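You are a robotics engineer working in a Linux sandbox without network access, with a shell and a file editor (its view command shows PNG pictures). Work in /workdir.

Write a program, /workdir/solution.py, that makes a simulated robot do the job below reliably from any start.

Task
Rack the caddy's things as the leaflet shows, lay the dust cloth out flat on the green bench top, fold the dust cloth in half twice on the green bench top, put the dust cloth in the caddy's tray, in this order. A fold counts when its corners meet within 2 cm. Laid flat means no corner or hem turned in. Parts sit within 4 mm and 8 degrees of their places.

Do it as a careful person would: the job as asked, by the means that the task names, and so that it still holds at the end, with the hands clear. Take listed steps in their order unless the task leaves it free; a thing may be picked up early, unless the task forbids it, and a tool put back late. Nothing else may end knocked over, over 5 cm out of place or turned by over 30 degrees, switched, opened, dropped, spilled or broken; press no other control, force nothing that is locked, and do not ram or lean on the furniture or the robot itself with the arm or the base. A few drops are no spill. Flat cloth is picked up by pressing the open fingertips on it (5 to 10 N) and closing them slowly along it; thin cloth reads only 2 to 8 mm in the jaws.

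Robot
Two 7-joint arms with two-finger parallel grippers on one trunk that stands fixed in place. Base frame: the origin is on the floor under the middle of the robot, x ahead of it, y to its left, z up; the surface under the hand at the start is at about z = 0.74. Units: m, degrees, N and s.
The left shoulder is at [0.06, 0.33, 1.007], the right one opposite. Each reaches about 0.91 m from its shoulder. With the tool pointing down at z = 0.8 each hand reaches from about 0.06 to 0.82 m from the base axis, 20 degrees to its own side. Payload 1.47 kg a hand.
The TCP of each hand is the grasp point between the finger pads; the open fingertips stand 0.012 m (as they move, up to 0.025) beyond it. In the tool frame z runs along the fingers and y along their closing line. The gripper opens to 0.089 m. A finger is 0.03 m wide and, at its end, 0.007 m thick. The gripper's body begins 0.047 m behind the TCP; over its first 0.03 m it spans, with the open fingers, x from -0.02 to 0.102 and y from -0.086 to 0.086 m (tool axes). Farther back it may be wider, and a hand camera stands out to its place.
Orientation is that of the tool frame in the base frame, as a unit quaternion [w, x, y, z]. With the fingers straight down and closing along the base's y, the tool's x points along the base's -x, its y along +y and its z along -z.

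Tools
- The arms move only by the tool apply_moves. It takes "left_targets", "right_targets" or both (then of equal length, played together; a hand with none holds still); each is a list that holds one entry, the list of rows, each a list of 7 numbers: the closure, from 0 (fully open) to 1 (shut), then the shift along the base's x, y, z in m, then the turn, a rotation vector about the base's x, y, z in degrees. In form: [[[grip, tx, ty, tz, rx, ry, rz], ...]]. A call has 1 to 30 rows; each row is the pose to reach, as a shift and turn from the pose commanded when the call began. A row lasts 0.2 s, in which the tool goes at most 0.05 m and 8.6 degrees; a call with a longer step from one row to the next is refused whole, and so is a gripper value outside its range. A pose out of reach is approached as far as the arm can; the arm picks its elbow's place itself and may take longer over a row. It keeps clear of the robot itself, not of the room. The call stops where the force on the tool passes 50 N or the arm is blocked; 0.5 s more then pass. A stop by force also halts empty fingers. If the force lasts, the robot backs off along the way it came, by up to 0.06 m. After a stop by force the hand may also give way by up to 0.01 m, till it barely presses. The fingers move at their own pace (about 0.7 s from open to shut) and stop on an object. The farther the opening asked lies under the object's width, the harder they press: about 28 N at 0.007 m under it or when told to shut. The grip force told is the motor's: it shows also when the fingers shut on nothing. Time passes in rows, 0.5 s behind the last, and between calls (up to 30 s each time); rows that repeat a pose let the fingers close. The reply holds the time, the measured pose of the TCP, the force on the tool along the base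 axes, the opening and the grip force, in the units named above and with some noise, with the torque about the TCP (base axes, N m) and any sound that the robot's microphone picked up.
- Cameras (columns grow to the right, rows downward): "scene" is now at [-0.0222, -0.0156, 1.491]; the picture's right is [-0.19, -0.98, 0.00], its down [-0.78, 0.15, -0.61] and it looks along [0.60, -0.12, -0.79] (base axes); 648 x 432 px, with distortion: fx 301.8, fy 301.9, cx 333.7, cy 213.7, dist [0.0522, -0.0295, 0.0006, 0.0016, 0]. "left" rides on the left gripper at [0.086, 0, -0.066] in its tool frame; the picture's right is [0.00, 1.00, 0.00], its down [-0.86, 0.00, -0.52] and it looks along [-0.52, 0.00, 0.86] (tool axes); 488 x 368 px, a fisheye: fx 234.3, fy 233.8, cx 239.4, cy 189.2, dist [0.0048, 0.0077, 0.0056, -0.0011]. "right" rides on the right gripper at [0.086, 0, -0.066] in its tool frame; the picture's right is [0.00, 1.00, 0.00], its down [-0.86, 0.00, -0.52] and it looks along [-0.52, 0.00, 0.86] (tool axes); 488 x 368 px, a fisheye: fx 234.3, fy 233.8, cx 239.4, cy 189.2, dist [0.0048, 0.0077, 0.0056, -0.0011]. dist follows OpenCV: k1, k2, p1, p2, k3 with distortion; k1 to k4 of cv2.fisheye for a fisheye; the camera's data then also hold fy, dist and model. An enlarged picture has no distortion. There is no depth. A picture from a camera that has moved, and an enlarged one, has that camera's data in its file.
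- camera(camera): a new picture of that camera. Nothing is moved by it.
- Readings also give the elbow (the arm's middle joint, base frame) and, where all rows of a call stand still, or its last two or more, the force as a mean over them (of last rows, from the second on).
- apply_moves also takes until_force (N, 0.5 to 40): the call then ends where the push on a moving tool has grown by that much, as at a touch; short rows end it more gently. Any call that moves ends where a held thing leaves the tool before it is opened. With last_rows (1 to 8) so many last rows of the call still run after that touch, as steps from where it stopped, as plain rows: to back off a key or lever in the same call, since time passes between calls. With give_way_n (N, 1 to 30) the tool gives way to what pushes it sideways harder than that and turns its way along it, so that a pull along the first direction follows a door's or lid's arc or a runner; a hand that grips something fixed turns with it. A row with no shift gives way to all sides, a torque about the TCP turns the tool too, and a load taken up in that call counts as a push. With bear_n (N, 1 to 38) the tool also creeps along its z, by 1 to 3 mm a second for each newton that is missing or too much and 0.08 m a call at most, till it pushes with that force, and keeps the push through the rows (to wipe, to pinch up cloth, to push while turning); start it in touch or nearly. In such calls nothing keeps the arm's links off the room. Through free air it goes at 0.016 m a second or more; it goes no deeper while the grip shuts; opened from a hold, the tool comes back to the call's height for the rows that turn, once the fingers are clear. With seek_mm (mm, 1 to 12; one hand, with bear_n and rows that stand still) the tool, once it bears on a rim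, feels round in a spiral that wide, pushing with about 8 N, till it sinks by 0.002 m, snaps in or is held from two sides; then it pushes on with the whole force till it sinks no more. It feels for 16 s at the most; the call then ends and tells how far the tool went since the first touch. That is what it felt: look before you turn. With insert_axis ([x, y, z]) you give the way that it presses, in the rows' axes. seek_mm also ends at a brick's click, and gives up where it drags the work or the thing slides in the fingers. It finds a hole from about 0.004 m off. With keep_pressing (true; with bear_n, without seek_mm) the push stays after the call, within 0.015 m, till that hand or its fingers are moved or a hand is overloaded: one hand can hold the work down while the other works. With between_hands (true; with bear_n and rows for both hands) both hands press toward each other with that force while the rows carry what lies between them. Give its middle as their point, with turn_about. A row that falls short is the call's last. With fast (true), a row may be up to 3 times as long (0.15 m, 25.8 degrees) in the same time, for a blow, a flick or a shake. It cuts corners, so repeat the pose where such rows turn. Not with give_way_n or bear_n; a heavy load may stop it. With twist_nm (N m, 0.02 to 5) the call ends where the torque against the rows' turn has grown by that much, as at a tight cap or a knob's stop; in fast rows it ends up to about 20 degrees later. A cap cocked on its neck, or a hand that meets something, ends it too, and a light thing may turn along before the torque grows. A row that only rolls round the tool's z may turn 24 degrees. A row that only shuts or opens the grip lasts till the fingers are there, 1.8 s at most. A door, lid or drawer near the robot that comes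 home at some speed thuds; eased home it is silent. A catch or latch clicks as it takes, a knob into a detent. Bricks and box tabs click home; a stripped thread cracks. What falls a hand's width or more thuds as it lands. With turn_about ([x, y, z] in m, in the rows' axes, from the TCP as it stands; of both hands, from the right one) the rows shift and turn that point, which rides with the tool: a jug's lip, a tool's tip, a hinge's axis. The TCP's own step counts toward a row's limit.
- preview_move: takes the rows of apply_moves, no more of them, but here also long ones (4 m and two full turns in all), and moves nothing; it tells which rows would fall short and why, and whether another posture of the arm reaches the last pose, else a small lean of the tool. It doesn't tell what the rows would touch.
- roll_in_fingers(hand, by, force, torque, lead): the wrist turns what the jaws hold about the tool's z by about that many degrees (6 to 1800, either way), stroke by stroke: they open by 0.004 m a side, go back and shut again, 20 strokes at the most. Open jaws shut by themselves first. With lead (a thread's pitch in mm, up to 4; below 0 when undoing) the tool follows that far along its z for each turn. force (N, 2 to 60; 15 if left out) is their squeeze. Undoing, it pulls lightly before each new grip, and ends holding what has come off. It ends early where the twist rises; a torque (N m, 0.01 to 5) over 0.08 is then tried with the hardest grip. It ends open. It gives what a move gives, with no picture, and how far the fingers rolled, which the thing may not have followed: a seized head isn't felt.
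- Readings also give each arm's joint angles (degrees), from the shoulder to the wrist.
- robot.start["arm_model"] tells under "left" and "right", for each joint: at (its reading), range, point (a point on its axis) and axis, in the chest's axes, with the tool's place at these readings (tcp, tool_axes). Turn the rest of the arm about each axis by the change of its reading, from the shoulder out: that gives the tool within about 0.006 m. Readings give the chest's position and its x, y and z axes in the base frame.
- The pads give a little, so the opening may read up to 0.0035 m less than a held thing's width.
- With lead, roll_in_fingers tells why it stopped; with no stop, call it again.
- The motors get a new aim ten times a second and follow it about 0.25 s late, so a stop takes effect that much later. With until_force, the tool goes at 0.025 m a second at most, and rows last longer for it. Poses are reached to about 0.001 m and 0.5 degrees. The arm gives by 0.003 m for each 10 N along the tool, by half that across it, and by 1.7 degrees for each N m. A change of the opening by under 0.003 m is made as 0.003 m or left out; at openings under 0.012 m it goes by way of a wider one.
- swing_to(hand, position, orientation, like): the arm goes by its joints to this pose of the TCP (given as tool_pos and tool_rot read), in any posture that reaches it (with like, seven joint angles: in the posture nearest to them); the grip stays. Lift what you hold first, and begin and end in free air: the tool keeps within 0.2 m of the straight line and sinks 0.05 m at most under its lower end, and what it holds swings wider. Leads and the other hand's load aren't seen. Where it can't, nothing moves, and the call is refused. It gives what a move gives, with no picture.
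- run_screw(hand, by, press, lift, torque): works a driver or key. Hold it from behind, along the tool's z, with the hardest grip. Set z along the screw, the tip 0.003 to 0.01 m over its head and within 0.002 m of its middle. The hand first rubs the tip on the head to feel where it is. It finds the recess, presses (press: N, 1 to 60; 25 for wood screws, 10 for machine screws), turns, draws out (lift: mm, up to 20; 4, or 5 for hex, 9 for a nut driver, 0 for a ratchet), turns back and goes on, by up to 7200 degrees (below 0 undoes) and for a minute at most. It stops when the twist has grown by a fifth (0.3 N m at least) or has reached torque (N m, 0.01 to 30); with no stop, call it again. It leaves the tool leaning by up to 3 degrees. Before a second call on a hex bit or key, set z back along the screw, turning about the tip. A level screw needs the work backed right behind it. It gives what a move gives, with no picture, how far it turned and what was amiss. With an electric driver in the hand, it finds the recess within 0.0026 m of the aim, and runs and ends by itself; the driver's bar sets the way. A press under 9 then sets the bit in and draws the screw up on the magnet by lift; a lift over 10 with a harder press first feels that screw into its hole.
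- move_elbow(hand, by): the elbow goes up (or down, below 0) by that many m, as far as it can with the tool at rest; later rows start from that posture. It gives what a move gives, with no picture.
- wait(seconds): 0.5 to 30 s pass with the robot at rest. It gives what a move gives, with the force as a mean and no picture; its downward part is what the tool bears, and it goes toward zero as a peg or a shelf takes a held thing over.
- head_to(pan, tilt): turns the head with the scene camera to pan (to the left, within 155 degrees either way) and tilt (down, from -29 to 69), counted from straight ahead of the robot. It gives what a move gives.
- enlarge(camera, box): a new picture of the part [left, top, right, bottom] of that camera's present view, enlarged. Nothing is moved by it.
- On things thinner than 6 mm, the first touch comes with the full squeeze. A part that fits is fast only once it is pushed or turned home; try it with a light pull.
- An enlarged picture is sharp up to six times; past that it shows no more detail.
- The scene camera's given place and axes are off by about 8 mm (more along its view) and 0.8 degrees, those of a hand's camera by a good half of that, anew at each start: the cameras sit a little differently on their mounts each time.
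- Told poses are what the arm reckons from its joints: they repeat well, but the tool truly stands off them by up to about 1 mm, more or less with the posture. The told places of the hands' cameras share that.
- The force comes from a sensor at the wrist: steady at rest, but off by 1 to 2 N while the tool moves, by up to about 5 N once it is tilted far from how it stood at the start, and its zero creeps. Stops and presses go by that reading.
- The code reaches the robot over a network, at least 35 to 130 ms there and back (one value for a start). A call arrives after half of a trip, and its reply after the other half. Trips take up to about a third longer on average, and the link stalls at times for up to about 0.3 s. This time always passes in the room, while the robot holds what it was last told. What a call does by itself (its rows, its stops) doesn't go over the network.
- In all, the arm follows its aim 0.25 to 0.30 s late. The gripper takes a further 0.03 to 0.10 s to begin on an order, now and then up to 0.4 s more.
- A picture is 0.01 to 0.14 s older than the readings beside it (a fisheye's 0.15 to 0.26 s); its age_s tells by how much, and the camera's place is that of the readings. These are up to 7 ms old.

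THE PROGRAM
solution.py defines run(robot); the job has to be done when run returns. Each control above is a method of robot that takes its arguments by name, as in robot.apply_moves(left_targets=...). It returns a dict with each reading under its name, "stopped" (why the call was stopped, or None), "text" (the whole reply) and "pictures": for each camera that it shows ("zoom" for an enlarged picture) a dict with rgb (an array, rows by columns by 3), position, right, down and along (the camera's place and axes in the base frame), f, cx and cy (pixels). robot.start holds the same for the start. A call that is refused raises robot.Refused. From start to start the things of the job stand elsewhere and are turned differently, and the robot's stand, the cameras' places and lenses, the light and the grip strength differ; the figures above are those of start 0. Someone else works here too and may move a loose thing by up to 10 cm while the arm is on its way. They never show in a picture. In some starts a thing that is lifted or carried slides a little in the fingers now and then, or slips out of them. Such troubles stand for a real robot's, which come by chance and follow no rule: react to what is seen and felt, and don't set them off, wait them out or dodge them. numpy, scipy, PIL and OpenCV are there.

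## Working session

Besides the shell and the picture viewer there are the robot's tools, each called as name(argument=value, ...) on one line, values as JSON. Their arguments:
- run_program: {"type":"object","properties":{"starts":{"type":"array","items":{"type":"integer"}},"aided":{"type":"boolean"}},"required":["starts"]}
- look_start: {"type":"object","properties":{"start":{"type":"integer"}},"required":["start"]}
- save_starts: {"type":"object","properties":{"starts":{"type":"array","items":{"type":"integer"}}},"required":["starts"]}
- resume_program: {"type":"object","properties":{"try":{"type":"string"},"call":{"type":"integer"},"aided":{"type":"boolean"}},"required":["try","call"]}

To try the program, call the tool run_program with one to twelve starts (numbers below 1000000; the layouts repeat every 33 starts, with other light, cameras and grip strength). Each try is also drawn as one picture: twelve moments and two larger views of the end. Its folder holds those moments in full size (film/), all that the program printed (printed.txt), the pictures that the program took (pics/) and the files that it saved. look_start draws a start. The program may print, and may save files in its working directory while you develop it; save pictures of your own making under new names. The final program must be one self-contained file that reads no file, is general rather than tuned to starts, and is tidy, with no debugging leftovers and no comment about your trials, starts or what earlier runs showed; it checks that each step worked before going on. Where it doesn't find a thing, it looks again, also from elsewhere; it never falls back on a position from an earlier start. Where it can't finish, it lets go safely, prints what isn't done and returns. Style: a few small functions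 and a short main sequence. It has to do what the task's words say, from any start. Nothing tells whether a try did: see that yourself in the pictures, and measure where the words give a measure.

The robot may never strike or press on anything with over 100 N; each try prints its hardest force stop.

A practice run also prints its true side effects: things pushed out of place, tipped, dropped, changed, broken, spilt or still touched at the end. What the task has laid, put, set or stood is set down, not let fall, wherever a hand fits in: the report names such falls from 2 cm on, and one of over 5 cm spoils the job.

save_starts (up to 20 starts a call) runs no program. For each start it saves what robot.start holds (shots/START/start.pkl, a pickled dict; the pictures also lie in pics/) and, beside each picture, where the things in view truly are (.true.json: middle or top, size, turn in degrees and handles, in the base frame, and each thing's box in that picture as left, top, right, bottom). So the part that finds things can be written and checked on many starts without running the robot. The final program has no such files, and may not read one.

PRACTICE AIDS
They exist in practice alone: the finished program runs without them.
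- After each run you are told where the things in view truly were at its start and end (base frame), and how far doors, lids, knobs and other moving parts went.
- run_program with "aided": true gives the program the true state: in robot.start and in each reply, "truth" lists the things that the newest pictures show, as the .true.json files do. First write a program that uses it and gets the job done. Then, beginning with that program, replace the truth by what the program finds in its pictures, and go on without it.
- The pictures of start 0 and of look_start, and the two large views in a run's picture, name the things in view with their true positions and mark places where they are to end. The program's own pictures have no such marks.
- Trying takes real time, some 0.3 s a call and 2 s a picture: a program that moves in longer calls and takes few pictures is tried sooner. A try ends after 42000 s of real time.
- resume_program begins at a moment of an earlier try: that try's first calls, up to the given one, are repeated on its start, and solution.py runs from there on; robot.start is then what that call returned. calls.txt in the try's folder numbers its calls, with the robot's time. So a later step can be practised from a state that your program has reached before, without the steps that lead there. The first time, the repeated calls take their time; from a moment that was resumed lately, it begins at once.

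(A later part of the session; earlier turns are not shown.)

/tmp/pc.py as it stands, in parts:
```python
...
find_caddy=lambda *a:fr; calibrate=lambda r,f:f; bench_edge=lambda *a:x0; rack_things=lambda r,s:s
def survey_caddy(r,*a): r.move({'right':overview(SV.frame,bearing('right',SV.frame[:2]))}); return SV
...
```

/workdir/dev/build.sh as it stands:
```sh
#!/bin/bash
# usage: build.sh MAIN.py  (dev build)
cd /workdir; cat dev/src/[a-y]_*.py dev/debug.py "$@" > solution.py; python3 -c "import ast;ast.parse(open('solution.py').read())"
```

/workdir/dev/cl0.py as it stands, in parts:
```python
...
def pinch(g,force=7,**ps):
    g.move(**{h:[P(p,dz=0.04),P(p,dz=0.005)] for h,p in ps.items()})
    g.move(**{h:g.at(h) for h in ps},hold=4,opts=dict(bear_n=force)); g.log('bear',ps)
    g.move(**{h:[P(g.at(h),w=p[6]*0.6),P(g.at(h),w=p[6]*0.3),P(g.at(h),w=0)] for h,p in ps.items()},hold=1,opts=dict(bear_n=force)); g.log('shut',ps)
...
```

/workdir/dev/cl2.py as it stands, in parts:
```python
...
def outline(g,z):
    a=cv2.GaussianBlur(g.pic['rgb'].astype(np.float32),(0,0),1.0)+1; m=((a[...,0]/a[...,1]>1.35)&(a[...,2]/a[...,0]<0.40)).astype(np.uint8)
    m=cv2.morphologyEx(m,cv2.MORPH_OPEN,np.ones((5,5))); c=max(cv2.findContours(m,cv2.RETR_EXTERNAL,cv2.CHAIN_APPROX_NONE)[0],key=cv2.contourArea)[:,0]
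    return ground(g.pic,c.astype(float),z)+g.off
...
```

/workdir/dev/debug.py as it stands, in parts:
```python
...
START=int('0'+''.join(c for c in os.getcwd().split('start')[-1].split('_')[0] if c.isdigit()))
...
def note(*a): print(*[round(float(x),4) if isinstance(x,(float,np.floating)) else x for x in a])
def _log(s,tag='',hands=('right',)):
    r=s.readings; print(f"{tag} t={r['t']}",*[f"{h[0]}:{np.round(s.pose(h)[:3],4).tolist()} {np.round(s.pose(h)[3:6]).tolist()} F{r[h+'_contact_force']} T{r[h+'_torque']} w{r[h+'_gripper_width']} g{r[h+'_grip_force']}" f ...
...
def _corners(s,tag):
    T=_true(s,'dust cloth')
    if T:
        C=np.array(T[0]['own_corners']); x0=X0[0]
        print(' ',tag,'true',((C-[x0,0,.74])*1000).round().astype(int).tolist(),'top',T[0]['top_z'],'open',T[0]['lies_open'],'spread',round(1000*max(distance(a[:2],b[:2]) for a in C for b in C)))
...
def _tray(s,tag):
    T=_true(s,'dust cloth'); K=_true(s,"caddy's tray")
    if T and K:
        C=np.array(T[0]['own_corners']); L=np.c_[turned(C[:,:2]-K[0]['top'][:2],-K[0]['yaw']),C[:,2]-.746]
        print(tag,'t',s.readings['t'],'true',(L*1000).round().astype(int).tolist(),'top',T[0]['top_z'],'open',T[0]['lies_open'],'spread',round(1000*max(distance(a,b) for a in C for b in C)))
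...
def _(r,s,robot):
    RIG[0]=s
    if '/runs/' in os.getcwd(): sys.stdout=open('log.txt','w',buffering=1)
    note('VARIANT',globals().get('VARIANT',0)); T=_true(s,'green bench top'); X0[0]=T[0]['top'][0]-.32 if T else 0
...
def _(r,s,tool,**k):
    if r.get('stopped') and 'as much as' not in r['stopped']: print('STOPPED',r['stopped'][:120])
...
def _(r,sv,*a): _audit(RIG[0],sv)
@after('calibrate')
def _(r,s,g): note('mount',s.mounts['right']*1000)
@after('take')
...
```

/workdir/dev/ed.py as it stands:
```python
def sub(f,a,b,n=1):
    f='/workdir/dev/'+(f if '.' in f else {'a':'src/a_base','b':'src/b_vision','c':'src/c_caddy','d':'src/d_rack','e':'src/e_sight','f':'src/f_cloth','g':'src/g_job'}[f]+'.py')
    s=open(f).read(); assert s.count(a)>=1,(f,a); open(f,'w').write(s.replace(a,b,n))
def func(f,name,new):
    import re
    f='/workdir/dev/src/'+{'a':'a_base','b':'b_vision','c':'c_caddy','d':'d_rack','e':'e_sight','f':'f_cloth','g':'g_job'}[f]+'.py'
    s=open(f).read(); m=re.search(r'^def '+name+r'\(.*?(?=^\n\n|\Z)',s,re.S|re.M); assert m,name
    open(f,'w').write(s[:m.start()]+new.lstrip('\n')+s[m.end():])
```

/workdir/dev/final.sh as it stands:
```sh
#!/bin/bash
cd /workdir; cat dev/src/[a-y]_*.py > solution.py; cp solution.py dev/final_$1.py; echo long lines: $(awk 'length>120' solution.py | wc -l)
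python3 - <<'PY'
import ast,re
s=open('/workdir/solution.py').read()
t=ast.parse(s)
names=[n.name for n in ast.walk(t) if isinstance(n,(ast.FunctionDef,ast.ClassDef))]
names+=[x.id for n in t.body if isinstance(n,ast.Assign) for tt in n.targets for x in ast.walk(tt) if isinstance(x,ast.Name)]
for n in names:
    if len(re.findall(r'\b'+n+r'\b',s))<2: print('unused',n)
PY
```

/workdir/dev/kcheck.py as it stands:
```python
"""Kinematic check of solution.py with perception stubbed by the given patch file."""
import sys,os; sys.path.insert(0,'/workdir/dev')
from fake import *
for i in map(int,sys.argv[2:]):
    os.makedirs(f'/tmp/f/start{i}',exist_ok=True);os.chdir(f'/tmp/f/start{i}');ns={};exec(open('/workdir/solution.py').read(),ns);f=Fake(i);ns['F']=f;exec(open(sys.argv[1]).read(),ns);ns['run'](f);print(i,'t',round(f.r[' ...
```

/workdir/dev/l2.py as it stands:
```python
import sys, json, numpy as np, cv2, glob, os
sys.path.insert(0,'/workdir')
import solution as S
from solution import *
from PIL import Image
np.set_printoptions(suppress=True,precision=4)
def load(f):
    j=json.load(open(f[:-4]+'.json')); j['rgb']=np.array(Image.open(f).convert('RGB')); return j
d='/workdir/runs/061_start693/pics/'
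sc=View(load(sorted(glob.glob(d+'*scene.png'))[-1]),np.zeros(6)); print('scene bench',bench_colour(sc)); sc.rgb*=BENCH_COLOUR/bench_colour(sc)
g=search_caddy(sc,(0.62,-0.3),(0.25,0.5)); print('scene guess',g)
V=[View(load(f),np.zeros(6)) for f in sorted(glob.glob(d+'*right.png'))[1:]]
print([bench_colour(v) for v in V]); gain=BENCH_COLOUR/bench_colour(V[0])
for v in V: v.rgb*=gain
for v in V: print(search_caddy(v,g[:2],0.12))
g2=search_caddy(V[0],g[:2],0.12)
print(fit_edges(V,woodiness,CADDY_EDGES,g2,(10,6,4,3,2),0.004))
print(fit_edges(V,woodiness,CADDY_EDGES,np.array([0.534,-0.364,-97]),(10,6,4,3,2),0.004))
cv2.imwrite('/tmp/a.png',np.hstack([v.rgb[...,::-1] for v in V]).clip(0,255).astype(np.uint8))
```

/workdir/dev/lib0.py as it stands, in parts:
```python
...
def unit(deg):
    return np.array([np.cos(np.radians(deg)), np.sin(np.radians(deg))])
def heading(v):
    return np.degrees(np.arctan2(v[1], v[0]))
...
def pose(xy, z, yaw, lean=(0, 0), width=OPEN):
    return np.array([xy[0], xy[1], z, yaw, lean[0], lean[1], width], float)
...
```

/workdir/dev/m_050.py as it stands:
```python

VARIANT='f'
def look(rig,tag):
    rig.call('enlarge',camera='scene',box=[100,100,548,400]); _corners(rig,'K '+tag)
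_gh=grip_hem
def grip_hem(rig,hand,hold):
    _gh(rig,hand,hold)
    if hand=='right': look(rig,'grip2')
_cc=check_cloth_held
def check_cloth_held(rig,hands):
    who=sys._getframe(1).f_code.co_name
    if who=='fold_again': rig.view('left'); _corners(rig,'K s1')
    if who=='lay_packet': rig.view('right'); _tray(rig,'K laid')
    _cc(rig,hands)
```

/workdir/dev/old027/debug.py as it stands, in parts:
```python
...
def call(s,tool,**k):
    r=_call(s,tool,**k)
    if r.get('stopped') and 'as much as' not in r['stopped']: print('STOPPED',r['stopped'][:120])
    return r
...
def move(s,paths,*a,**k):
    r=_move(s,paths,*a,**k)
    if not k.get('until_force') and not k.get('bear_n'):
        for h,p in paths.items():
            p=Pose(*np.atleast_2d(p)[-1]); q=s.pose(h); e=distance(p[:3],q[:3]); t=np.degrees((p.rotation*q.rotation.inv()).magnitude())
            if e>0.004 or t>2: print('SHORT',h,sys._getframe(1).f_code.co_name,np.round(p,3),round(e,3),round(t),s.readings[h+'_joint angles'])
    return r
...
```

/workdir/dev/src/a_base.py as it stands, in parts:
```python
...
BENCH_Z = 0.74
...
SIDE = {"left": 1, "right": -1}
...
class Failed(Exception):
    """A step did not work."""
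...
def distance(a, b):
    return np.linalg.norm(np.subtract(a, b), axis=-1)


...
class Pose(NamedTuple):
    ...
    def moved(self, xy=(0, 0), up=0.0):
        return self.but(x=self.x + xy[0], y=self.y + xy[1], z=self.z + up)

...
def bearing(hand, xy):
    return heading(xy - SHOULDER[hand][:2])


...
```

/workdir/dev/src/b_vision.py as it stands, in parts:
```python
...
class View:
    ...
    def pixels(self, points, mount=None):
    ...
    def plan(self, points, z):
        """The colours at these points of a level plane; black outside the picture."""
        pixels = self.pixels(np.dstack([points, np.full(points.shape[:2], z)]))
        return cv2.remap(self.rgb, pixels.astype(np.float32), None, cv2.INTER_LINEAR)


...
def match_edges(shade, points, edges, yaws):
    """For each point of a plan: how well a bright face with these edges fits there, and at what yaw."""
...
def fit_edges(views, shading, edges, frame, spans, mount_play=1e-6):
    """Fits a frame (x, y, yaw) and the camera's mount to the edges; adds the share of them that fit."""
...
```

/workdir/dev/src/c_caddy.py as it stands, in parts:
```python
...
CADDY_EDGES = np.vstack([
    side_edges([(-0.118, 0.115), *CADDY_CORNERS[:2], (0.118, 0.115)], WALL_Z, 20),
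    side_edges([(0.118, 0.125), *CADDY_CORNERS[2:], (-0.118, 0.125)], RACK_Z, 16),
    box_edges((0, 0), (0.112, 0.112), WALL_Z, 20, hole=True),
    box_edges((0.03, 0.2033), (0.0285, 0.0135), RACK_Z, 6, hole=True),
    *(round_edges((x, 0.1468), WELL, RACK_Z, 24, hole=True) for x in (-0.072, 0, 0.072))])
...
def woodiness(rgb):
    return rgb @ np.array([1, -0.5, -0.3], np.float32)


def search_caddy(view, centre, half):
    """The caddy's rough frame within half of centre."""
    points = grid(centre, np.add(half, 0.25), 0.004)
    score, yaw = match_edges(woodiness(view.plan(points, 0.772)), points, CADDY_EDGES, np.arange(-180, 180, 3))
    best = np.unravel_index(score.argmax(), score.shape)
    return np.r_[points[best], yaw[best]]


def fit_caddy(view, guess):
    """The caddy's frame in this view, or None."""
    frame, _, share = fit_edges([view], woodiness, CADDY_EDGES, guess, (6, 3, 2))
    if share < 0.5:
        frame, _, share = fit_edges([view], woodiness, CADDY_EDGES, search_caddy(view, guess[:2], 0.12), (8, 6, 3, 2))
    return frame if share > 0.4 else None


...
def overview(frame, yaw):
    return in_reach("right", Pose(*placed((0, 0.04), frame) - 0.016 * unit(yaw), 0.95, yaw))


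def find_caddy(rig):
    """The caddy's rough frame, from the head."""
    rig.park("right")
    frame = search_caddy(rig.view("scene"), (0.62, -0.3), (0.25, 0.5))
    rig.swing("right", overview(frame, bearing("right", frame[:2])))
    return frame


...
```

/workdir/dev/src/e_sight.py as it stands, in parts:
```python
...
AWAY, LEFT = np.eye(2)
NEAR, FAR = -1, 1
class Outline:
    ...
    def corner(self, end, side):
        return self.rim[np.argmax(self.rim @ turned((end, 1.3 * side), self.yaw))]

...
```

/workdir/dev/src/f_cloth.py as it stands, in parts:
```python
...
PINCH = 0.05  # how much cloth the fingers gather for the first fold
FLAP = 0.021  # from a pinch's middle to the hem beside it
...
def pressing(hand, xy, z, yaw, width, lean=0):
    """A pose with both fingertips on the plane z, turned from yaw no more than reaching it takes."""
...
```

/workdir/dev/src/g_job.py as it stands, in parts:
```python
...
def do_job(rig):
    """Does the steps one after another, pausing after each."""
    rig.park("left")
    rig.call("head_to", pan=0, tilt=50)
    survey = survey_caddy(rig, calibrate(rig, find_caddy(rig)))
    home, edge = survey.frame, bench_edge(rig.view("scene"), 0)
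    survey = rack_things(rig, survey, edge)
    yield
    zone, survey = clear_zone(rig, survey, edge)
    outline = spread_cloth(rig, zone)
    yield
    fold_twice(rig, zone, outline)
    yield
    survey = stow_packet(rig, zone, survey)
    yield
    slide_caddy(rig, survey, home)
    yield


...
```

View /tmp/a.png

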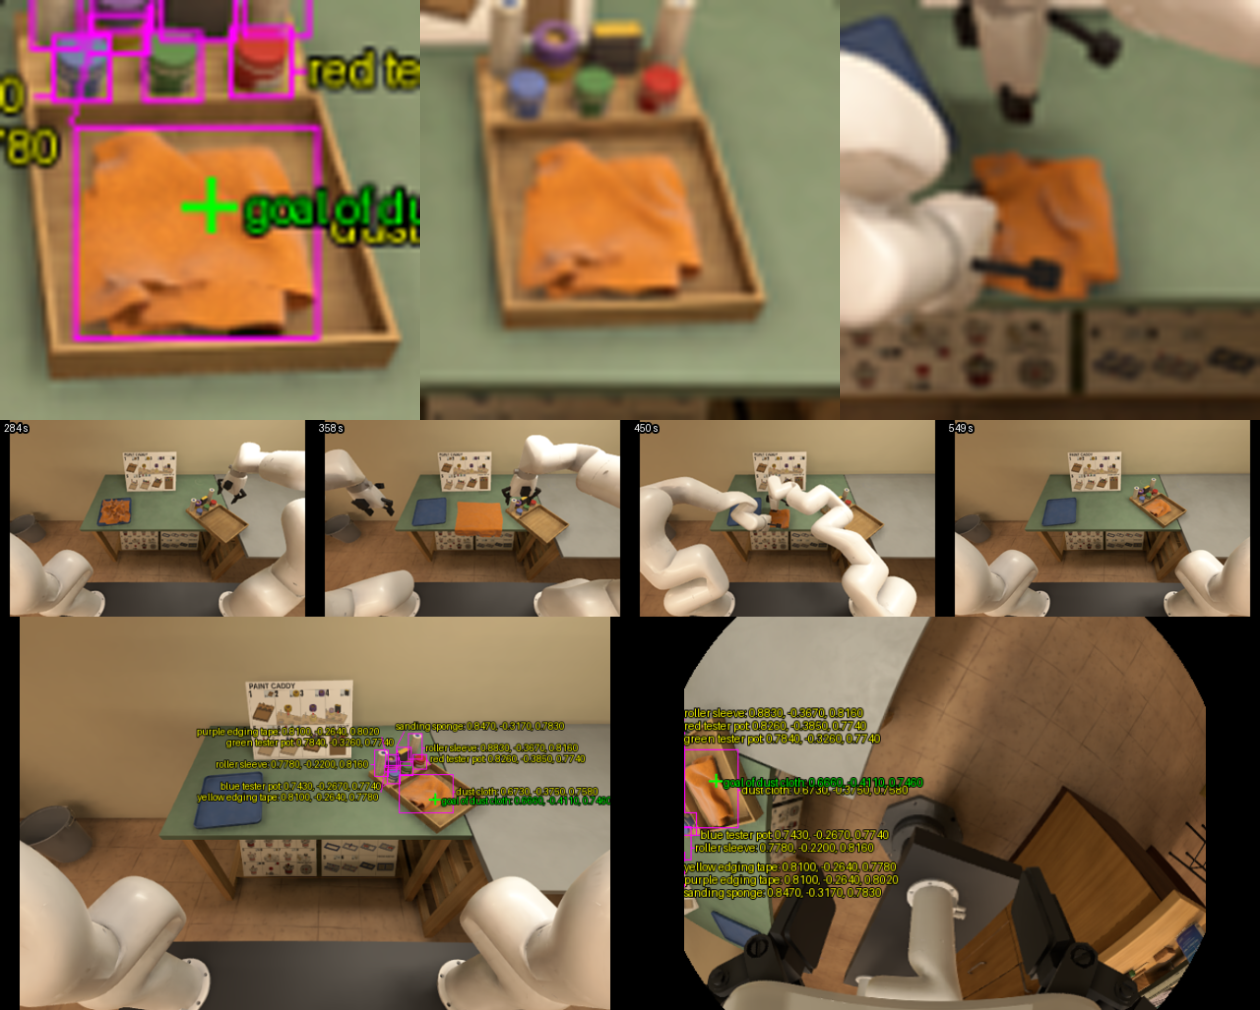

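```bash
cd /workdir/dev; cat > l.py <<'EOF'
from ed import *
sub('c','''    score, yaw = match_edges(woodiness(view.plan(points, 0.772)), points, CADDY_EDGES, np.arange(-180, 180, 3))
''','''    score, yaw = match_edges(woodiness(view.plan(points, 0.772)), points, CADDY_EDGES, np.arange(-180, 180, 3))
    score[(abs(points - centre) > half).any(axis=2)] = 0
''')
sub('c','search_caddy(view, guess[:2], 0.12), (8','search_caddy(view, guess[:2], 0.15), (8')
sub('c','(0.62, -0.3), (0.25, 0.5))','(0.62, -0.3), (0.3, 0.55))')
func('c','calibrate','''
def calibrate(rig):
    """Finds the caddy and, from three sides of it, how the right camera sits on its mount; gives the caddy's frame."""
    for pan in (0, -20, 10):
        rig.call("head_to", pan=pan, tilt=50)
        guess, views = find_caddy(rig), []
        for turn in (0, -80, 80):
            rig.move({"right": overview(guess, bearing("right", guess[:2]) + turn)}, rest=1)
            views.append(rig.view("right"))
        for view in views:
            frame, mount, share = fit_edges(views, woodiness, CADDY_EDGES, search_caddy(view, guess[:2], 0.15),
                                            (10, 6, 4, 3, 2), 0.004)
            if share > 0.6:
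                rig.mounts["right"] = mount
                return frame
    raise Failed("the caddy was not found")
''')
sub('g','''    rig.call("head_to", pan=0, tilt=50)
    survey = survey_caddy(rig, calibrate(rig, find_caddy(rig)))''','''    survey = survey_caddy(rig, calibrate(rig))''')
sub('debug.py',"def _(r,s,g): note('mount'","def _(r,s): note('mount'")
EOF
./py l.py; cd ..; dev/final.sh v7; dev/py l2.py; grep -n "calibrate\|find_caddy" dev/pc.py; ls runs/*/pics 2>/dev/null | wc -l; grep -h "^mount" runs/05*/log.txt | head -3
```

```text
long lines: 0
scene bench [133.0933 145.4834 112.6675]
scene guess [  0.532  -0.362 -96.   ]
[array([113.0591, 123.0645,  93.5625], dtype=float32), array([117.3438, 129.313 ,  98.3979], dtype=float32), array([121.709 , 135.8203, 104.4121], dtype=float32)]
[  0.538  -0.368 -96.   ]
[  0.534  -0.372 -96.   ]
[  0.538  -0.36  -96.   ]
(array([  0.5342,  -0.3633, -96.9478]), array([ 0.0004,  0.    ,  0.0118, -0.0035, -0.0027, -0.0019]), np.float64(0.9287410926365796))
(array([  0.5342,  -0.3633, -96.9512]), array([ 0.0004,  0.    ,  0.0118, -0.0035, -0.0028, -0.0018]), np.float64(0.9287410926365796))
7:def find_caddy(r): r.park("right"); r.swing("right",overview(fr,bearing("right",fr[:2]))); return fr
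8:DRAW_AT=0; fit_caddy=lambda *a:None; calibrate=lambda r,f:f; bench_edge=lambda *a:x0
18
mount [1.2284 0.066  4.2484 3.6194 9.5623 5.3362]
mount [ 2.1315  0.4863 -4.2894  6.3135  2.1688  0.4492]
mount [1.7183 0.1035 2.0616 2.6058 5.924  2.9575]
```

```bash
cd /workdir/dev; cat > l.py <<'EOF'
from ed import *
sub('c','if share > 0.6:','if share > 0.5:')
sub('pc.py','calibrate=lambda r,f:f;','calibrate=lambda r:(r.call("head_to",pan=0,tilt=50),find_caddy(r))[1];')
EOF
./py l.py; cp m_050.py m_062.py; cat >> m_062.py <<'EOF'

OFF={700:-.006,701:-.006,702:-.006,703:.003,704:.003,705:.003,706:.006,707:.006,708:.006}.get(START,0); VARIANT='o%+d'%(OFF*1000)
def zoom(rig,X,r):
    if not hasattr(rig,'head'): rig.head=rig.view('scene')
    u,v=rig.head.pixels(np.array(X)); k=302*r/distance(X,rig.head.position)
    rig.call('enlarge',camera='scene',box=[int(max(0,u-1.5*k)),int(max(0,v-k)),int(min(648,u+1.5*k)),int(min(432,v+k))])
def pinch_middle(rig, outline):
    middles = {hand: (outline.corner(NEAR, side) + outline.corner(FAR, side)) / 2 + OFF*AWAY for hand, side in SIDE.items()}
    way = heading(middles["left"] - middles["right"])
    holds = {hand: pressing(hand, middles[hand] - side * FLAP * unit(way), BENCH_Z + 0.002, way + 90 * side + 90, PINCH)
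             for hand, side in SIDE.items()}
    pinch(rig, holds, gap=0.012)
    rig.view('right'); zoom(rig,rig.pose('right').moved(0.05*LEFT)[:3],0.2); _corners(rig,'Q pinched')
_fo=follow
def follow(rig,pairs,**k):
    if sys._getframe(1).f_code.co_name=='fold_once':
        zoom(rig,rig.pose('right').moved(0.1*LEFT,-0.07)[:3],0.2); _corners(rig,'Q hanging'); _log(rig,'Q hands',SIDE)
    _fo(rig,pairs,**k)
_lp=lay_packet
def lay_packet(rig,caddy):
    rig.view('right'); _tray(rig,'Q hang2'); _log(rig,'Q hand'); _lp(rig,caddy)
EOF
cd ..; dev/build.sh dev/m_062.py; cd dev; ./py kcheck.py /workdir/dev/pc.py 3 2>&1 | tail -4 | cut -c1-200
```

```text
Stopped, because 'NoneType' object has no attribute 'pixels'. Not done: fold it twice, put it in the tray, slide the caddy back.
3 t 129 calls 62 bad 0
```

run_program(starts=[686,689,693,700,701,702,703,704,705,706,707,708], aided=true)

```text
start 686: the program ran to its end; ended at 484 s after 274 calls; force stops 0; side effects: none; picture: runs/062_start686/film.png
truly, at the start (base frame, m): blue tester pot middle [0.507, -0.251, 0.774], turned 4.0 degrees; green tester pot middle [0.496, -0.105, 0.774], turned 4.0 degrees; red tester pot middle [0.642, -0.095, 0.774], turned 4.0 degrees; roller sleeve middle [0.647, -0.168, 0.796], turned -86.0 degrees; roller sleeve middle [0.652, -0.24, 0.796], turned -86.0 degrees; yellow edging tape middle [0.571, -0.133, 0.758], turned -86.0 degrees; purple edging tape middle [0.577, -0.213, 0.758], turned -86.0 degrees; sanding sponge middle [0.501, -0.178, 0.783], turned -176.0 degrees; dust cloth middle [0.643, 0.312, 0.757], its own corners [[0.699, 0.457, 0.745], [0.51, 0.363, 0.745], [0.571, 0.168, 0.755], [0.778, 0.263, 0.745]], 43% lying open; green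 bench top top [0.721, 0.03, 0.74], turned -90.0 degrees; caddy's tray top [0.574, -0.173, 0.746], turned -86.0 degrees; paint caddy middle [0.631, -0.169, 0.775], turned -86.0 degrees; cloth tray middle [0.644, 0.31, 0.748], turned -65.0 degrees
truly, at the end (base frame, m): blue tester pot middle [0.718, -0.096, 0.774], turned 97.0 degrees; green tester pot middle [0.722, -0.167, 0.774], turned 86.0 degrees; red tester pot middle [0.724, -0.24, 0.774], turned 42.0 degrees; roller sleeve middle [0.781, -0.255, 0.816], turned -84.0 degrees; roller sleeve middle [0.774, -0.075, 0.816], turned -82.0 degrees; yellow edging tape middle [0.777, -0.13, 0.778], turned -113.0 degrees; purple edging tape middle [0.777, -0.13, 0.802], turned -95.0 degrees; sanding sponge middle [0.781, -0.195, 0.783], turned -88.0 degrees; dust cloth middle [0.575, -0.158, 0.755], its own corners [[0.487, -0.098, 0.747], [0.49, -0.107, 0.749], [0.491, -0.1, 0.75], [0.498, -0.095, 0.752]], 23% lying open; green bench top top [0.721, 0.03, 0.74], turned -90.0 degrees; caddy's tray top [0.574, -0.173, 0.746], turned -88.0 degrees

start 689: the program ran to its end; ended at 552 s after 299 calls; force stops 0; side effects: none; picture: runs/062_start689/film.png
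truly, at the start (base frame, m): blue tester pot middle [0.651, -0.517, 0.774], turned 36.0 degrees; green tester pot middle [0.566, -0.399, 0.774], turned 36.0 degrees; red tester pot middle [0.684, -0.313, 0.774], turned 36.0 degrees; roller sleeve middle [0.727, -0.373, 0.796], turned -54.0 degrees; roller sleeve middle [0.77, -0.432, 0.796], turned -54.0 degrees; yellow edging tape middle [0.644, -0.383, 0.758], turned -54.0 degrees; purple edging tape middle [0.691, -0.448, 0.758], turned -54.0 degrees; sanding sponge middle [0.608, -0.458, 0.783], turned -144.0 degrees; dust cloth middle [0.658, 0.351, 0.757], its own corners [[0.757, 0.471, 0.745], [0.549, 0.441, 0.745], [0.545, 0.237, 0.755], [0.772, 0.262, 0.745]], 43% lying open; green bench top top [0.821, 0.03, 0.74], turned -90.0 degrees; caddy's tray top [0.668, -0.415, 0.746], turned -54.0 degrees; paint caddy middle [0.714, -0.382, 0.775], turned -54.0 degrees
truly, at the end (base frame, m): blue tester pot middle [0.744, -0.267, 0.774], turned -46.0 degrees; green tester pot middle [0.785, -0.326, 0.774], turned -42.0 degrees; red tester pot middle [0.827, -0.385, 0.774], turned 6.0 degrees; roller sleeve middle [0.78, -0.22, 0.816], turned -49.0 degrees; roller sleeve middle [0.883, -0.368, 0.816], turned -43.0 degrees; yellow edging tape middle [0.811, -0.264, 0.778], turned -2.0 degrees; purple edging tape middle [0.812, -0.265, 0.802], turned -47.0 degrees; sanding sponge middle [0.848, -0.318, 0.783], turned -55.0 degrees; dust cloth middle [0.676, -0.403, 0.755], its own corners [[0.688, -0.299, 0.747], [0.682, -0.304, 0.749], [0.674, -0.292, 0.751], [0.686, -0.296, 0.753]], 25% lying open; green bench top top [0.821, 0.03, 0.74], turned -90.0 degrees; caddy's tray top [0.666, -0.411, 0.746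], turned -55.0 degrees

start 693: the program ran to its end; ended at 506 s after 266 calls; force stops 0; side effects: none; picture: runs/062_start693/film.png
truly, at the start (base frame, m): blue tester pot middle [0.452, -0.427, 0.774], turned -7.0 degrees; green tester pot middle [0.47, -0.282, 0.774], turned -7.0 degrees; red tester pot middle [0.615, -0.3, 0.774], turned -7.0 degrees; roller sleeve middle [0.606, -0.373, 0.796], turned -97.0 degrees; roller sleeve middle [0.597, -0.445, 0.796], turned -97.0 degrees; yellow edging tape middle [0.539, -0.324, 0.758], turned -97.0 degrees; purple edging tape middle [0.529, -0.403, 0.758], turned -97.0 degrees; sanding sponge middle [0.461, -0.355, 0.783], turned 173.0 degrees; dust cloth middle [0.606, 0.198, 0.757], its own corners [[0.7, 0.323, 0.745], [0.493, 0.284, 0.745], [0.498, 0.08, 0.755], [0.723, 0.114, 0.745]], 43% lying open; green bench top top [0.721, -0.12, 0.74], turned -90.0 degrees; caddy's tray top [0.534, -0.364, 0.746], turned -97.0 degrees; cloth tray middle [0.606, 0.196, 0.748], turned -81.0 degrees; paint caddy middle [0.59, -0.371, 0.775], turned -97.0 degrees
truly, at the end (base frame, m): blue tester pot middle [0.687, -0.316, 0.774], turned 63.0 degrees; green tester pot middle [0.677, -0.387, 0.774], turned 74.0 degrees; red tester pot middle [0.667, -0.457, 0.774], turned 75.0 degrees; roller sleeve middle [0.745, -0.306, 0.816], turned -101.0 degrees; roller sleeve middle [0.72, -0.484, 0.816], turned -98.0 degrees; yellow edging tape middle [0.738, -0.359, 0.778], turned -126.0 degrees; purple edging tape middle [0.738, -0.359, 0.802], turned -102.0 degrees; sanding sponge middle [0.728, -0.425, 0.783], turned 82.0 degrees; dust cloth middle [0.531, -0.353, 0.755], its own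 corners [[0.457, -0.272, 0.747], [0.458, -0.282, 0.749], [0.457, -0.284, 0.75], [0.47, -0.275, 0.753]], 24% lying open; green bench top top [0.721, -0.12, 0.74], turned -90.0 degrees; caddy's tray top [0.532, -0.366, 0.746], turned -98.0 degrees

start 700: the program ran to its end; ended at 486 s after 278 calls; force stops 0; side effects: none; picture: runs/062_start700/film.png
truly, at the start (base frame, m): blue tester pot middle [0.424, -0.289, 0.774], turned -80.0 degrees; green tester pot middle [0.568, -0.265, 0.774], turned -80.0 degrees; red tester pot middle [0.592, -0.409, 0.774], turned -80.0 degrees; roller sleeve middle [0.52, -0.421, 0.796], turned -170.0 degrees; roller sleeve middle [0.448, -0.433, 0.796], turned -170.0 degrees; yellow edging tape middle [0.547, -0.342, 0.758], turned -170.0 degrees; purple edging tape middle [0.468, -0.355, 0.758], turned -170.0 degrees; sanding sponge middle [0.496, -0.277, 0.783], turned 100.0 degrees; dust cloth middle [0.6, 0.289, 0.757], its own corners [[0.718, 0.391, 0.745], [0.507, 0.397, 0.745], [0.469, 0.197, 0.755], [0.697, 0.183, 0.745]], 42% lying open; green bench top top [0.671, -0.02, 0.74], turned -90.0 degrees; caddy's tray top [0.508, -0.349, 0.746], turned -170.0 degrees; paint caddy middle [0.517, -0.405, 0.775], turned -170.0 degrees
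truly, at the end (base frame, m): blue tester pot middle [0.604, -0.481, 0.774], turned 11.0 degrees; green tester pot middle [0.535, -0.494, 0.774], turned 0.0 degrees; red tester pot middle [0.464, -0.507, 0.774], turned -39.0 degrees; roller sleeve middle [0.456, -0.564, 0.816], turned -168.0 degrees; roller sleeve middle [0.632, -0.532, 0.816], turned -171.0 degrees; yellow edging tape middle [0.579, -0.543, 0.778], turned 164.0 degrees; purple edging tape middle [0.579, -0.543, 0.802], turned -175.0 degrees; sanding sponge middle [0.516, -0.555, 0.783], turned 10.0 degrees; dust cloth middle [0.499, -0.335, 0.755], its own corners [[0.422, -0.271, 0.747], [0.423, -0.28, 0.752], [0.408, -0.277, 0.752], [0.41, -0.287, 0.756]], 25% lying open; green bench top top [0.671, -0.02, 0.74], turned -90.0 degrees; caddy's tray top [0.508, -0.348, 0.746], turned -170.0 degrees

start 701: the program ran to its end; ended at 482 s after 267 calls; force stops 0; side effects: none; picture: runs/062_start701/film.png
truly, at the start (base frame, m): blue tester pot middle [0.546, -0.115, 0.774], turned -100.0 degrees; green tester pot middle [0.69, -0.14, 0.774], turned -100.0 degrees; red tester pot middle [0.665, -0.284, 0.774], turned -100.0 degrees; roller sleeve middle [0.593, -0.272, 0.796], turned 170.0 degrees; roller sleeve middle [0.521, -0.259, 0.796], turned 170.0 degrees; yellow edging tape middle [0.645, -0.206, 0.758], turned 170.0 degrees; purple edging tape middle [0.566, -0.193, 0.758], turned 170.0 degrees; sanding sponge middle [0.618, -0.128, 0.783], turned 80.0 degrees; dust cloth middle [0.656, 0.343, 0.757], its own corners [[0.741, 0.474, 0.745], [0.537, 0.421, 0.745], [0.556, 0.218, 0.755], [0.778, 0.268, 0.745]], 42% lying open; green bench top top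 [0.771, -0.02, 0.74], turned -90.0 degrees; caddy's tray top [0.606, -0.2, 0.746], turned 170.0 degrees; paint caddy middle [0.596, -0.256, 0.775], turned 170.0 degrees; cloth tray middle [0.656, 0.341, 0.748], turned -77.0 degrees
truly, at the end (base frame, m): blue tester pot middle [0.651, -0.359, 0.774], turned -11.0 degrees; green tester pot middle [0.582, -0.347, 0.774], turned -21.0 degrees; red tester pot middle [0.511, -0.335, 0.774], turned -57.0 degrees; roller sleeve middle [0.484, -0.387, 0.816], turned 171.0 degrees; roller sleeve middle [0.66, -0.417, 0.816], turned 168.0 degrees; yellow edging tape middle [0.607, -0.409, 0.778], turned 144.0 degrees; purple edging tape middle [0.607, -0.409, 0.802], turned 165.0 degrees; sanding sponge middle [0.544, -0.398, 0.783], turned -10.0 degrees; dust cloth middle [0.607, -0.188, 0.754], its own corners [[0.541, -0.108, 0.747], [0.538, -0.116, 0.749], [0.531, -0.117, 0.75], [0.538, -0.112, 0.752]], 25% lying open; green bench top top [0.771, -0.02, 0.74], turned -90.0 degrees; caddy's tray top [0.606, -0.201, 0.746], turned 170.0 degrees

start 702: the program ran to its end; ended at 512 s after 273 calls; force stops 0; side effects: none; picture: runs/062_start702/film.png
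truly, at the start (base frame, m): blue tester pot middle [0.617, -0.566, 0.774], turned 76.0 degrees; green tester pot middle [0.475, -0.532, 0.774], turned 76.0 degrees; red tester pot middle [0.51, -0.39, 0.774], turned 76.0 degrees; roller sleeve middle [0.581, -0.407, 0.796], turned -14.0 degrees; roller sleeve middle [0.652, -0.424, 0.796], turned -14.0 degrees; yellow edging tape middle [0.525, -0.469, 0.758], turned -14.0 degrees; purple edging tape middle [0.603, -0.488, 0.758], turned -14.0 degrees; sanding sponge middle [0.546, -0.549, 0.783], turned -104.0 degrees; dust cloth middle [0.708, 0.27, 0.757], its own corners [[0.775, 0.411, 0.745], [0.58, 0.331, 0.745], [0.626, 0.133, 0.755], [0.84, 0.212, 0.745]], 43% lying open; green bench top top [0.721, -0.07, 0.74], turned -90.0 degrees; caddy's tray top [0.564, -0.478, 0.746], turned -14.0 degrees; cloth tray middle [0.709, 0.268, 0.748], turned -69.0 degrees
truly, at the end (base frame, m): blue tester pot middle [0.532, -0.322, 0.774], turned -13.0 degrees; green tester pot middle [0.603, -0.339, 0.774], turned -6.0 degrees; red tester pot middle [0.672, -0.359, 0.774], turned 52.0 degrees; roller sleeve middle [0.529, -0.263, 0.816], turned -13.0 degrees; roller sleeve middle [0.704, -0.308, 0.816], turned -13.0 degrees; yellow edging tape middle [0.582, -0.276, 0.778], turned 32.0 degrees; purple edging tape middle [0.582, -0.276, 0.802], turned 2.0 degrees; sanding sponge middle [0.644, -0.293, 0.783], turned -14.0 degrees; dust cloth middle [0.566, -0.473, 0.753], its own corners [[0.507, -0.38, 0.747], [0.505, -0.39, 0.749], [0.502, -0.39, 0.75], [0.511, -0.387, 0.752]], 25% lying open; green bench top top [0.721, -0.07, 0.74], turned -90.0 degrees; caddy's tray top [0.565, -0.481, 0.746], turned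 -15.0 degrees

start 703: the program ran to its end; ended at 571 s after 300 calls; force stops 0; side effects: none; picture: runs/062_start703/film.png
truly, at the start (base frame, m): blue tester pot middle [0.452, -0.516, 0.774], turned -1.0 degrees; green tester pot middle [0.454, -0.37, 0.774], turned -1.0 degrees; red tester pot middle [0.6, -0.372, 0.774], turned -1.0 degrees; roller sleeve middle [0.599, -0.445, 0.796], turned -91.0 degrees; roller sleeve middle [0.598, -0.518, 0.796], turned -91.0 degrees; yellow edging tape middle [0.527, -0.404, 0.758], turned -91.0 degrees; purple edging tape middle [0.526, -0.484, 0.758], turned -91.0 degrees; sanding sponge middle [0.453, -0.443, 0.783], turned 179.0 degrees; dust cloth middle [0.587, 0.28, 0.757], its own corners [[0.711, 0.376, 0.745], [0.501, 0.393, 0.745], [0.452, 0.195, 0.755], [0.678, 0.169, 0.745]], 42% lying open; green bench top top [0.721, -0.02, 0.74], turned -90.0 degrees; caddy's tray top [0.526, -0.444, 0.746], turned -91.0 degrees; cloth tray middle [0.587, 0.278, 0.748], turned -96.0 degrees
truly, at the end (base frame, m): blue tester pot middle [0.674, -0.378, 0.774], turned -87.0 degrees; green tester pot middle [0.672, -0.45, 0.774], turned -89.0 degrees; red tester pot middle [0.672, -0.522, 0.774], turned -23.0 degrees; roller sleeve middle [0.731, -0.36, 0.816], turned -94.0 degrees; roller sleeve middle [0.727, -0.54, 0.816], turned -93.0 degrees; yellow edging tape middle [0.73, -0.415, 0.778], turned -39.0 degrees; purple edging tape middle [0.73, -0.415, 0.802], turned -67.0 degrees; sanding sponge middle [0.73, -0.481, 0.783], turned 89.0 degrees; dust cloth middle [0.521, -0.433, 0.754], its own corners [[0.443, -0.362, 0.747], [0.443, -0.369, 0.749], [0.438, -0.373,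 0.75], [0.444, -0.365, 0.753]], 24% lying open; green bench top top [0.721, -0.02, 0.74], turned -90.0 degrees; caddy's tray top [0.526, -0.446, 0.746], turned -91.0 degrees

start 704: the program ran to its end; ended at 556 s after 290 calls; force stops 0; side effects: none; picture: runs/062_start704/film.png
truly, at the start (base frame, m): blue tester pot middle [0.413, -0.173, 0.774], turned -38.0 degrees; green tester pot middle [0.502, -0.058, 0.774], turned -38.0 degrees; red tester pot middle [0.617, -0.147, 0.774], turned -38.0 degrees; roller sleeve middle [0.573, -0.205, 0.796], turned -128.0 degrees; roller sleeve middle [0.528, -0.262, 0.796], turned -128.0 degrees; yellow edging tape middle [0.539, -0.128, 0.758], turned -128.0 degrees; purple edging tape middle [0.49, -0.192, 0.758], turned -128.0 degrees; sanding sponge middle [0.457, -0.116, 0.783], turned 142.0 degrees; dust cloth middle [0.618, 0.216, 0.757], its own corners [[0.719, 0.336, 0.745], [0.51, 0.308, 0.745], [0.504, 0.105, 0.755], [0.731, 0.127, 0.745]], 42% lying open; green bench top top [0.671, -0.02, 0.74], turned -90.0 degrees; caddy's tray top [0.515, -0.16, 0.746], turned -128.0 degrees; cloth tray middle [0.619, 0.214, 0.748], turned -84.0 degrees; paint caddy middle [0.56, -0.195, 0.775], turned -128.0 degrees
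truly, at the end (base frame, m): blue tester pot middle [0.679, -0.204, 0.774], turned 61.0 degrees; green tester pot middle [0.635, -0.261, 0.774], turned 36.0 degrees; red tester pot middle [0.59, -0.317, 0.774], turned 7.0 degrees; roller sleeve middle [0.622, -0.366, 0.816], turned -129.0 degrees; roller sleeve middle [0.734, -0.225, 0.816], turned -128.0 degrees; yellow edging tape middle [0.701, -0.268, 0.778], turned -153.0 degrees; purple edging tape middle [0.7, -0.268, 0.802], turned -129.0 degrees; sanding sponge middle [0.658, -0.319, 0.783], turned 51.0 degrees; dust cloth middle [0.522, -0.152, 0.757], its own corners [[0.499, -0.048, 0.747], [0.493, -0.058, 0.749], [0.492, -0.051, 0.75], [0.5, -0.054, 0.753]], 22% lying open; green bench top top [0.671, -0.02, 0.74], turned -90.0 degrees; caddy's tray top [0.52, -0.168, 0.746], turned -129.0 degrees

start 705: the program ran to its end; ended at 510 s after 279 calls; force stops 0; side effects: none; picture: runs/062_start705/film.png
truly, at the start (base frame, m): blue tester pot middle [0.621, -0.763, 0.774], turned 63.0 degrees; green tester pot middle [0.491, -0.697, 0.774], turned 63.0 degrees; red tester pot middle [0.556, -0.567, 0.774], turned 63.0 degrees; roller sleeve middle [0.621, -0.599, 0.796], turned -27.0 degrees; roller sleeve middle [0.687, -0.632, 0.796], turned -27.0 degrees; yellow edging tape middle [0.553, -0.647, 0.758], turned -27.0 degrees; purple edging tape middle [0.625, -0.683, 0.758], turned -27.0 degrees; sanding sponge middle [0.556, -0.73, 0.783], turned -117.0 degrees; dust cloth middle [0.605, 0.166, 0.757], its own corners [[0.709, 0.282, 0.745], [0.499, 0.261, 0.745], [0.487, 0.057, 0.755], [0.714, 0.072, 0.745]], 42% lying open; green bench top top [0.721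, -0.12, 0.74], turned -90.0 degrees; caddy's tray top [0.589, -0.665, 0.746], turned -27.0 degrees
truly, at the end (base frame, m): blue tester pot middle [0.589, -0.501, 0.774], turned -23.0 degrees; green tester pot middle [0.654, -0.532, 0.774], turned -13.0 degrees; red tester pot middle [0.717, -0.566, 0.774], turned 43.0 degrees; roller sleeve middle [0.598, -0.443, 0.816], turned -23.0 degrees; roller sleeve middle [0.759, -0.524, 0.816], turned -23.0 degrees; yellow edging tape middle [0.646, -0.466, 0.778], turned 23.0 degrees; purple edging tape middle [0.646, -0.466, 0.802], turned -6.0 degrees; sanding sponge middle [0.705, -0.496, 0.783], turned -26.0 degrees; dust cloth middle [0.594, -0.653, 0.754], its own corners [[0.546, -0.553, 0.747], [0.542, -0.563, 0.749], [0.542, -0.556, 0.749], [0.548, -0.557, 0.752]], 25% lying open; green bench top top [0.721, -0.12, 0.74], turned -90.0 degrees; caddy's tray top [0.588, -0.665, 0.746], turned -27.0 degrees

start 706: the program ran to its end; ended at 529 s after 284 calls; force stops 0; side effects: none; picture: runs/062_start706/film.png
truly, at the start (base frame, m): blue tester pot middle [0.576, -0.315, 0.774], turned -71.0 degrees; green tester pot middle [0.714, -0.267, 0.774], turned -71.0 degrees; red tester pot middle [0.762, -0.405, 0.774], turned -71.0 degrees; roller sleeve middle [0.693, -0.429, 0.796], turned -161.0 degrees; roller sleeve middle [0.624, -0.453, 0.796], turned -161.0 degrees; yellow edging tape middle [0.707, -0.347, 0.758], turned -161.0 degrees; purple edging tape middle [0.631, -0.373, 0.758], turned -161.0 degrees; sanding sponge middle [0.645, -0.291, 0.783], turned 109.0 degrees; dust cloth middle [0.717, 0.252, 0.757], its own corners [[0.839, 0.35, 0.745], [0.629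, 0.364, 0.745], [0.583, 0.165, 0.755], [0.81, 0.142, 0.745]], 43% lying open; green bench top top [0.821, -0.02, 0.74], turned -90.0 degrees; caddy's tray top [0.669, -0.36, 0.746], turned -161.0 degrees
truly, at the end (base frame, m): blue tester pot middle [0.786, -0.48, 0.774], turned 13.0 degrees; green tester pot middle [0.718, -0.503, 0.774], turned 0.0 degrees; red tester pot middle [0.649, -0.524, 0.774], turned -30.0 degrees; roller sleeve middle [0.821, -0.527, 0.816], turned -167.0 degrees; roller sleeve middle [0.65, -0.583, 0.816], turned -162.0 degrees; yellow edging tape middle [0.77, -0.545, 0.778], turned 166.0 degrees; purple edging tape middle [0.77, -0.545, 0.802], turned -171.0 degrees; sanding sponge middle [0.707, -0.566, 0.783], turned 17.0 degrees; dust cloth middle [0.682, -0.354, 0.753], its own corners [[0.725, -0.249, 0.747], [0.731, -0.245, 0.748], [0.719, -0.29, 0.755], [0.733, -0.274, 0.752]], 28% lying open; green bench top top [0.821, -0.02, 0.74], turned -90.0 degrees; caddy's tray top [0.671, -0.363, 0.746], turned -161.0 degrees

start 707: the program ran to its end; ended at 471 s after 257 calls; force stops 0; side effects: none; picture: runs/062_start707/film.png
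truly, at the start (base frame, m): blue tester pot middle [0.634, -0.597, 0.774], turned 94.0 degrees; green tester pot middle [0.488, -0.607, 0.774], turned 94.0 degrees; red tester pot middle [0.478, -0.462, 0.774], turned 94.0 degrees; roller sleeve middle [0.551, -0.457, 0.796], turned 4.0 degrees; roller sleeve middle [0.624, -0.452, 0.796], turned 4.0 degrees; yellow edging tape middle [0.516, -0.532, 0.758], turned 4.0 degrees; purple edging tape middle [0.596, -0.527, 0.758], turned 4.0 degrees; sanding sponge middle [0.561, -0.602, 0.783], turned -86.0 degrees; dust cloth middle [0.44, 0.289, 0.757], its own corners [[0.544, 0.405, 0.745], [0.335, 0.383, 0.745], [0.323, 0.18, 0.755], [0.55, 0.196, 0.745]], 43% lying open; green bench top top [0.571, 0.03, 0.74], turned -90.0 degrees; caddy's tray top [0.556, -0.53, 0.746], turned 4.0 degrees; paint caddy middle [0.552, -0.473, 0.775], turned 4.0 degrees; cloth tray middle [0.441, 0.286, 0.748], turned -85.0 degrees; leaflet middle [0.72, 0.08, 0.873], turned -94.0 degrees
truly, at the end (base frame, m): blue tester pot middle [0.474, -0.386, 0.774], turned -1.0 degrees; green tester pot middle [0.548, -0.383, 0.774], turned 12.0 degrees; red tester pot middle [0.619, -0.377, 0.774], turned 67.0 degrees; roller sleeve middle [0.452, -0.332, 0.816], turned 2.0 degrees; roller sleeve middle [0.633, -0.321, 0.816], turned 3.0 degrees; yellow edging tape middle [0.506, -0.329, 0.778], turned 53.0 degrees; purple edging tape middle [0.507, -0.329, 0.802], turned 23.0 degrees; sanding sponge middle [0.574, -0.324, 0.783], turned 4.0 degrees; dust cloth middle [0.574, -0.532, 0.76], its own corners [[0.501, -0.524, 0.747], [0.469, -0.482, 0.747], [0.469, -0.452, 0.747], [0.476, -0.48, 0.753]], 27% lying open; green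 bench top top [0.571, 0.03, 0.74], turned -90.0 degrees; caddy's tray top [0.556, -0.529, 0.746], turned 4.0 degrees

start 708: the program ran to its end; ended at 480 s after 272 calls; force stops 0; side effects: none; picture: runs/062_start708/film.png
truly, at the start (base frame, m): blue tester pot middle [0.752, -0.393, 0.774], turned -179.0 degrees; green tester pot middle [0.754, -0.539, 0.774], turned -179.0 degrees; red tester pot middle [0.608, -0.541, 0.774], turned -179.0 degrees; roller sleeve middle [0.607, -0.468, 0.796], turned 91.0 degrees; roller sleeve middle [0.606, -0.395, 0.796], turned 91.0 degrees; yellow edging tape middle [0.681, -0.507, 0.758], turned 91.0 degrees; purple edging tape middle [0.68, -0.427, 0.758], turned 91.0 degrees; sanding sponge middle [0.753, -0.466, 0.783], turned 1.0 degrees; dust cloth middle [0.623, 0.201, 0.757], its own corners [[0.721, 0.323, 0.745], [0.512, 0.29, 0.745], [0.511, 0.086, 0.755], [0.737, 0.114, 0.745]], 43% lying open; green bench top top [0.771, -0.12, 0.74], turned -90.0 degrees; caddy's tray top [0.68, -0.467, 0.746], turned 91.0 degrees; paint caddy middle [0.623, -0.468, 0.775], turned 91.0 degrees; cloth tray middle [0.623, 0.199, 0.748], turned -82.0 degrees
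truly, at the end (base frame, m): blue tester pot middle [0.524, -0.537, 0.774], turned -93.0 degrees; green tester pot middle [0.524, -0.467, 0.774], turned -100.0 degrees; red tester pot middle [0.525, -0.395, 0.774], turned -131.0 degrees; roller sleeve middle [0.47, -0.377, 0.816], turned 88.0 degrees; roller sleeve middle [0.469, -0.555, 0.816], turned 87.0 degrees; yellow edging tape middle [0.467, -0.502, 0.778], turned 67.0 degrees; purple edging tape middle [0.468, -0.501, 0.802], turned 78.0 degrees; sanding sponge middle [0.468, -0.437, 0.783], turned -91.0 degrees; dust cloth middle [0.685, -0.464, 0.754], its own corners [[0.76, -0.389, 0.747], [0.749, -0.388, 0.749], [0.745, -0.382, 0.75], [0.751, -0.388, 0.755]], 23% lying open; green bench top top [0.771, -0.12, 0.74], turned -90.0 degrees; caddy's tray top [0.673, -0.467, 0.746], turned 90.0 degrees
```

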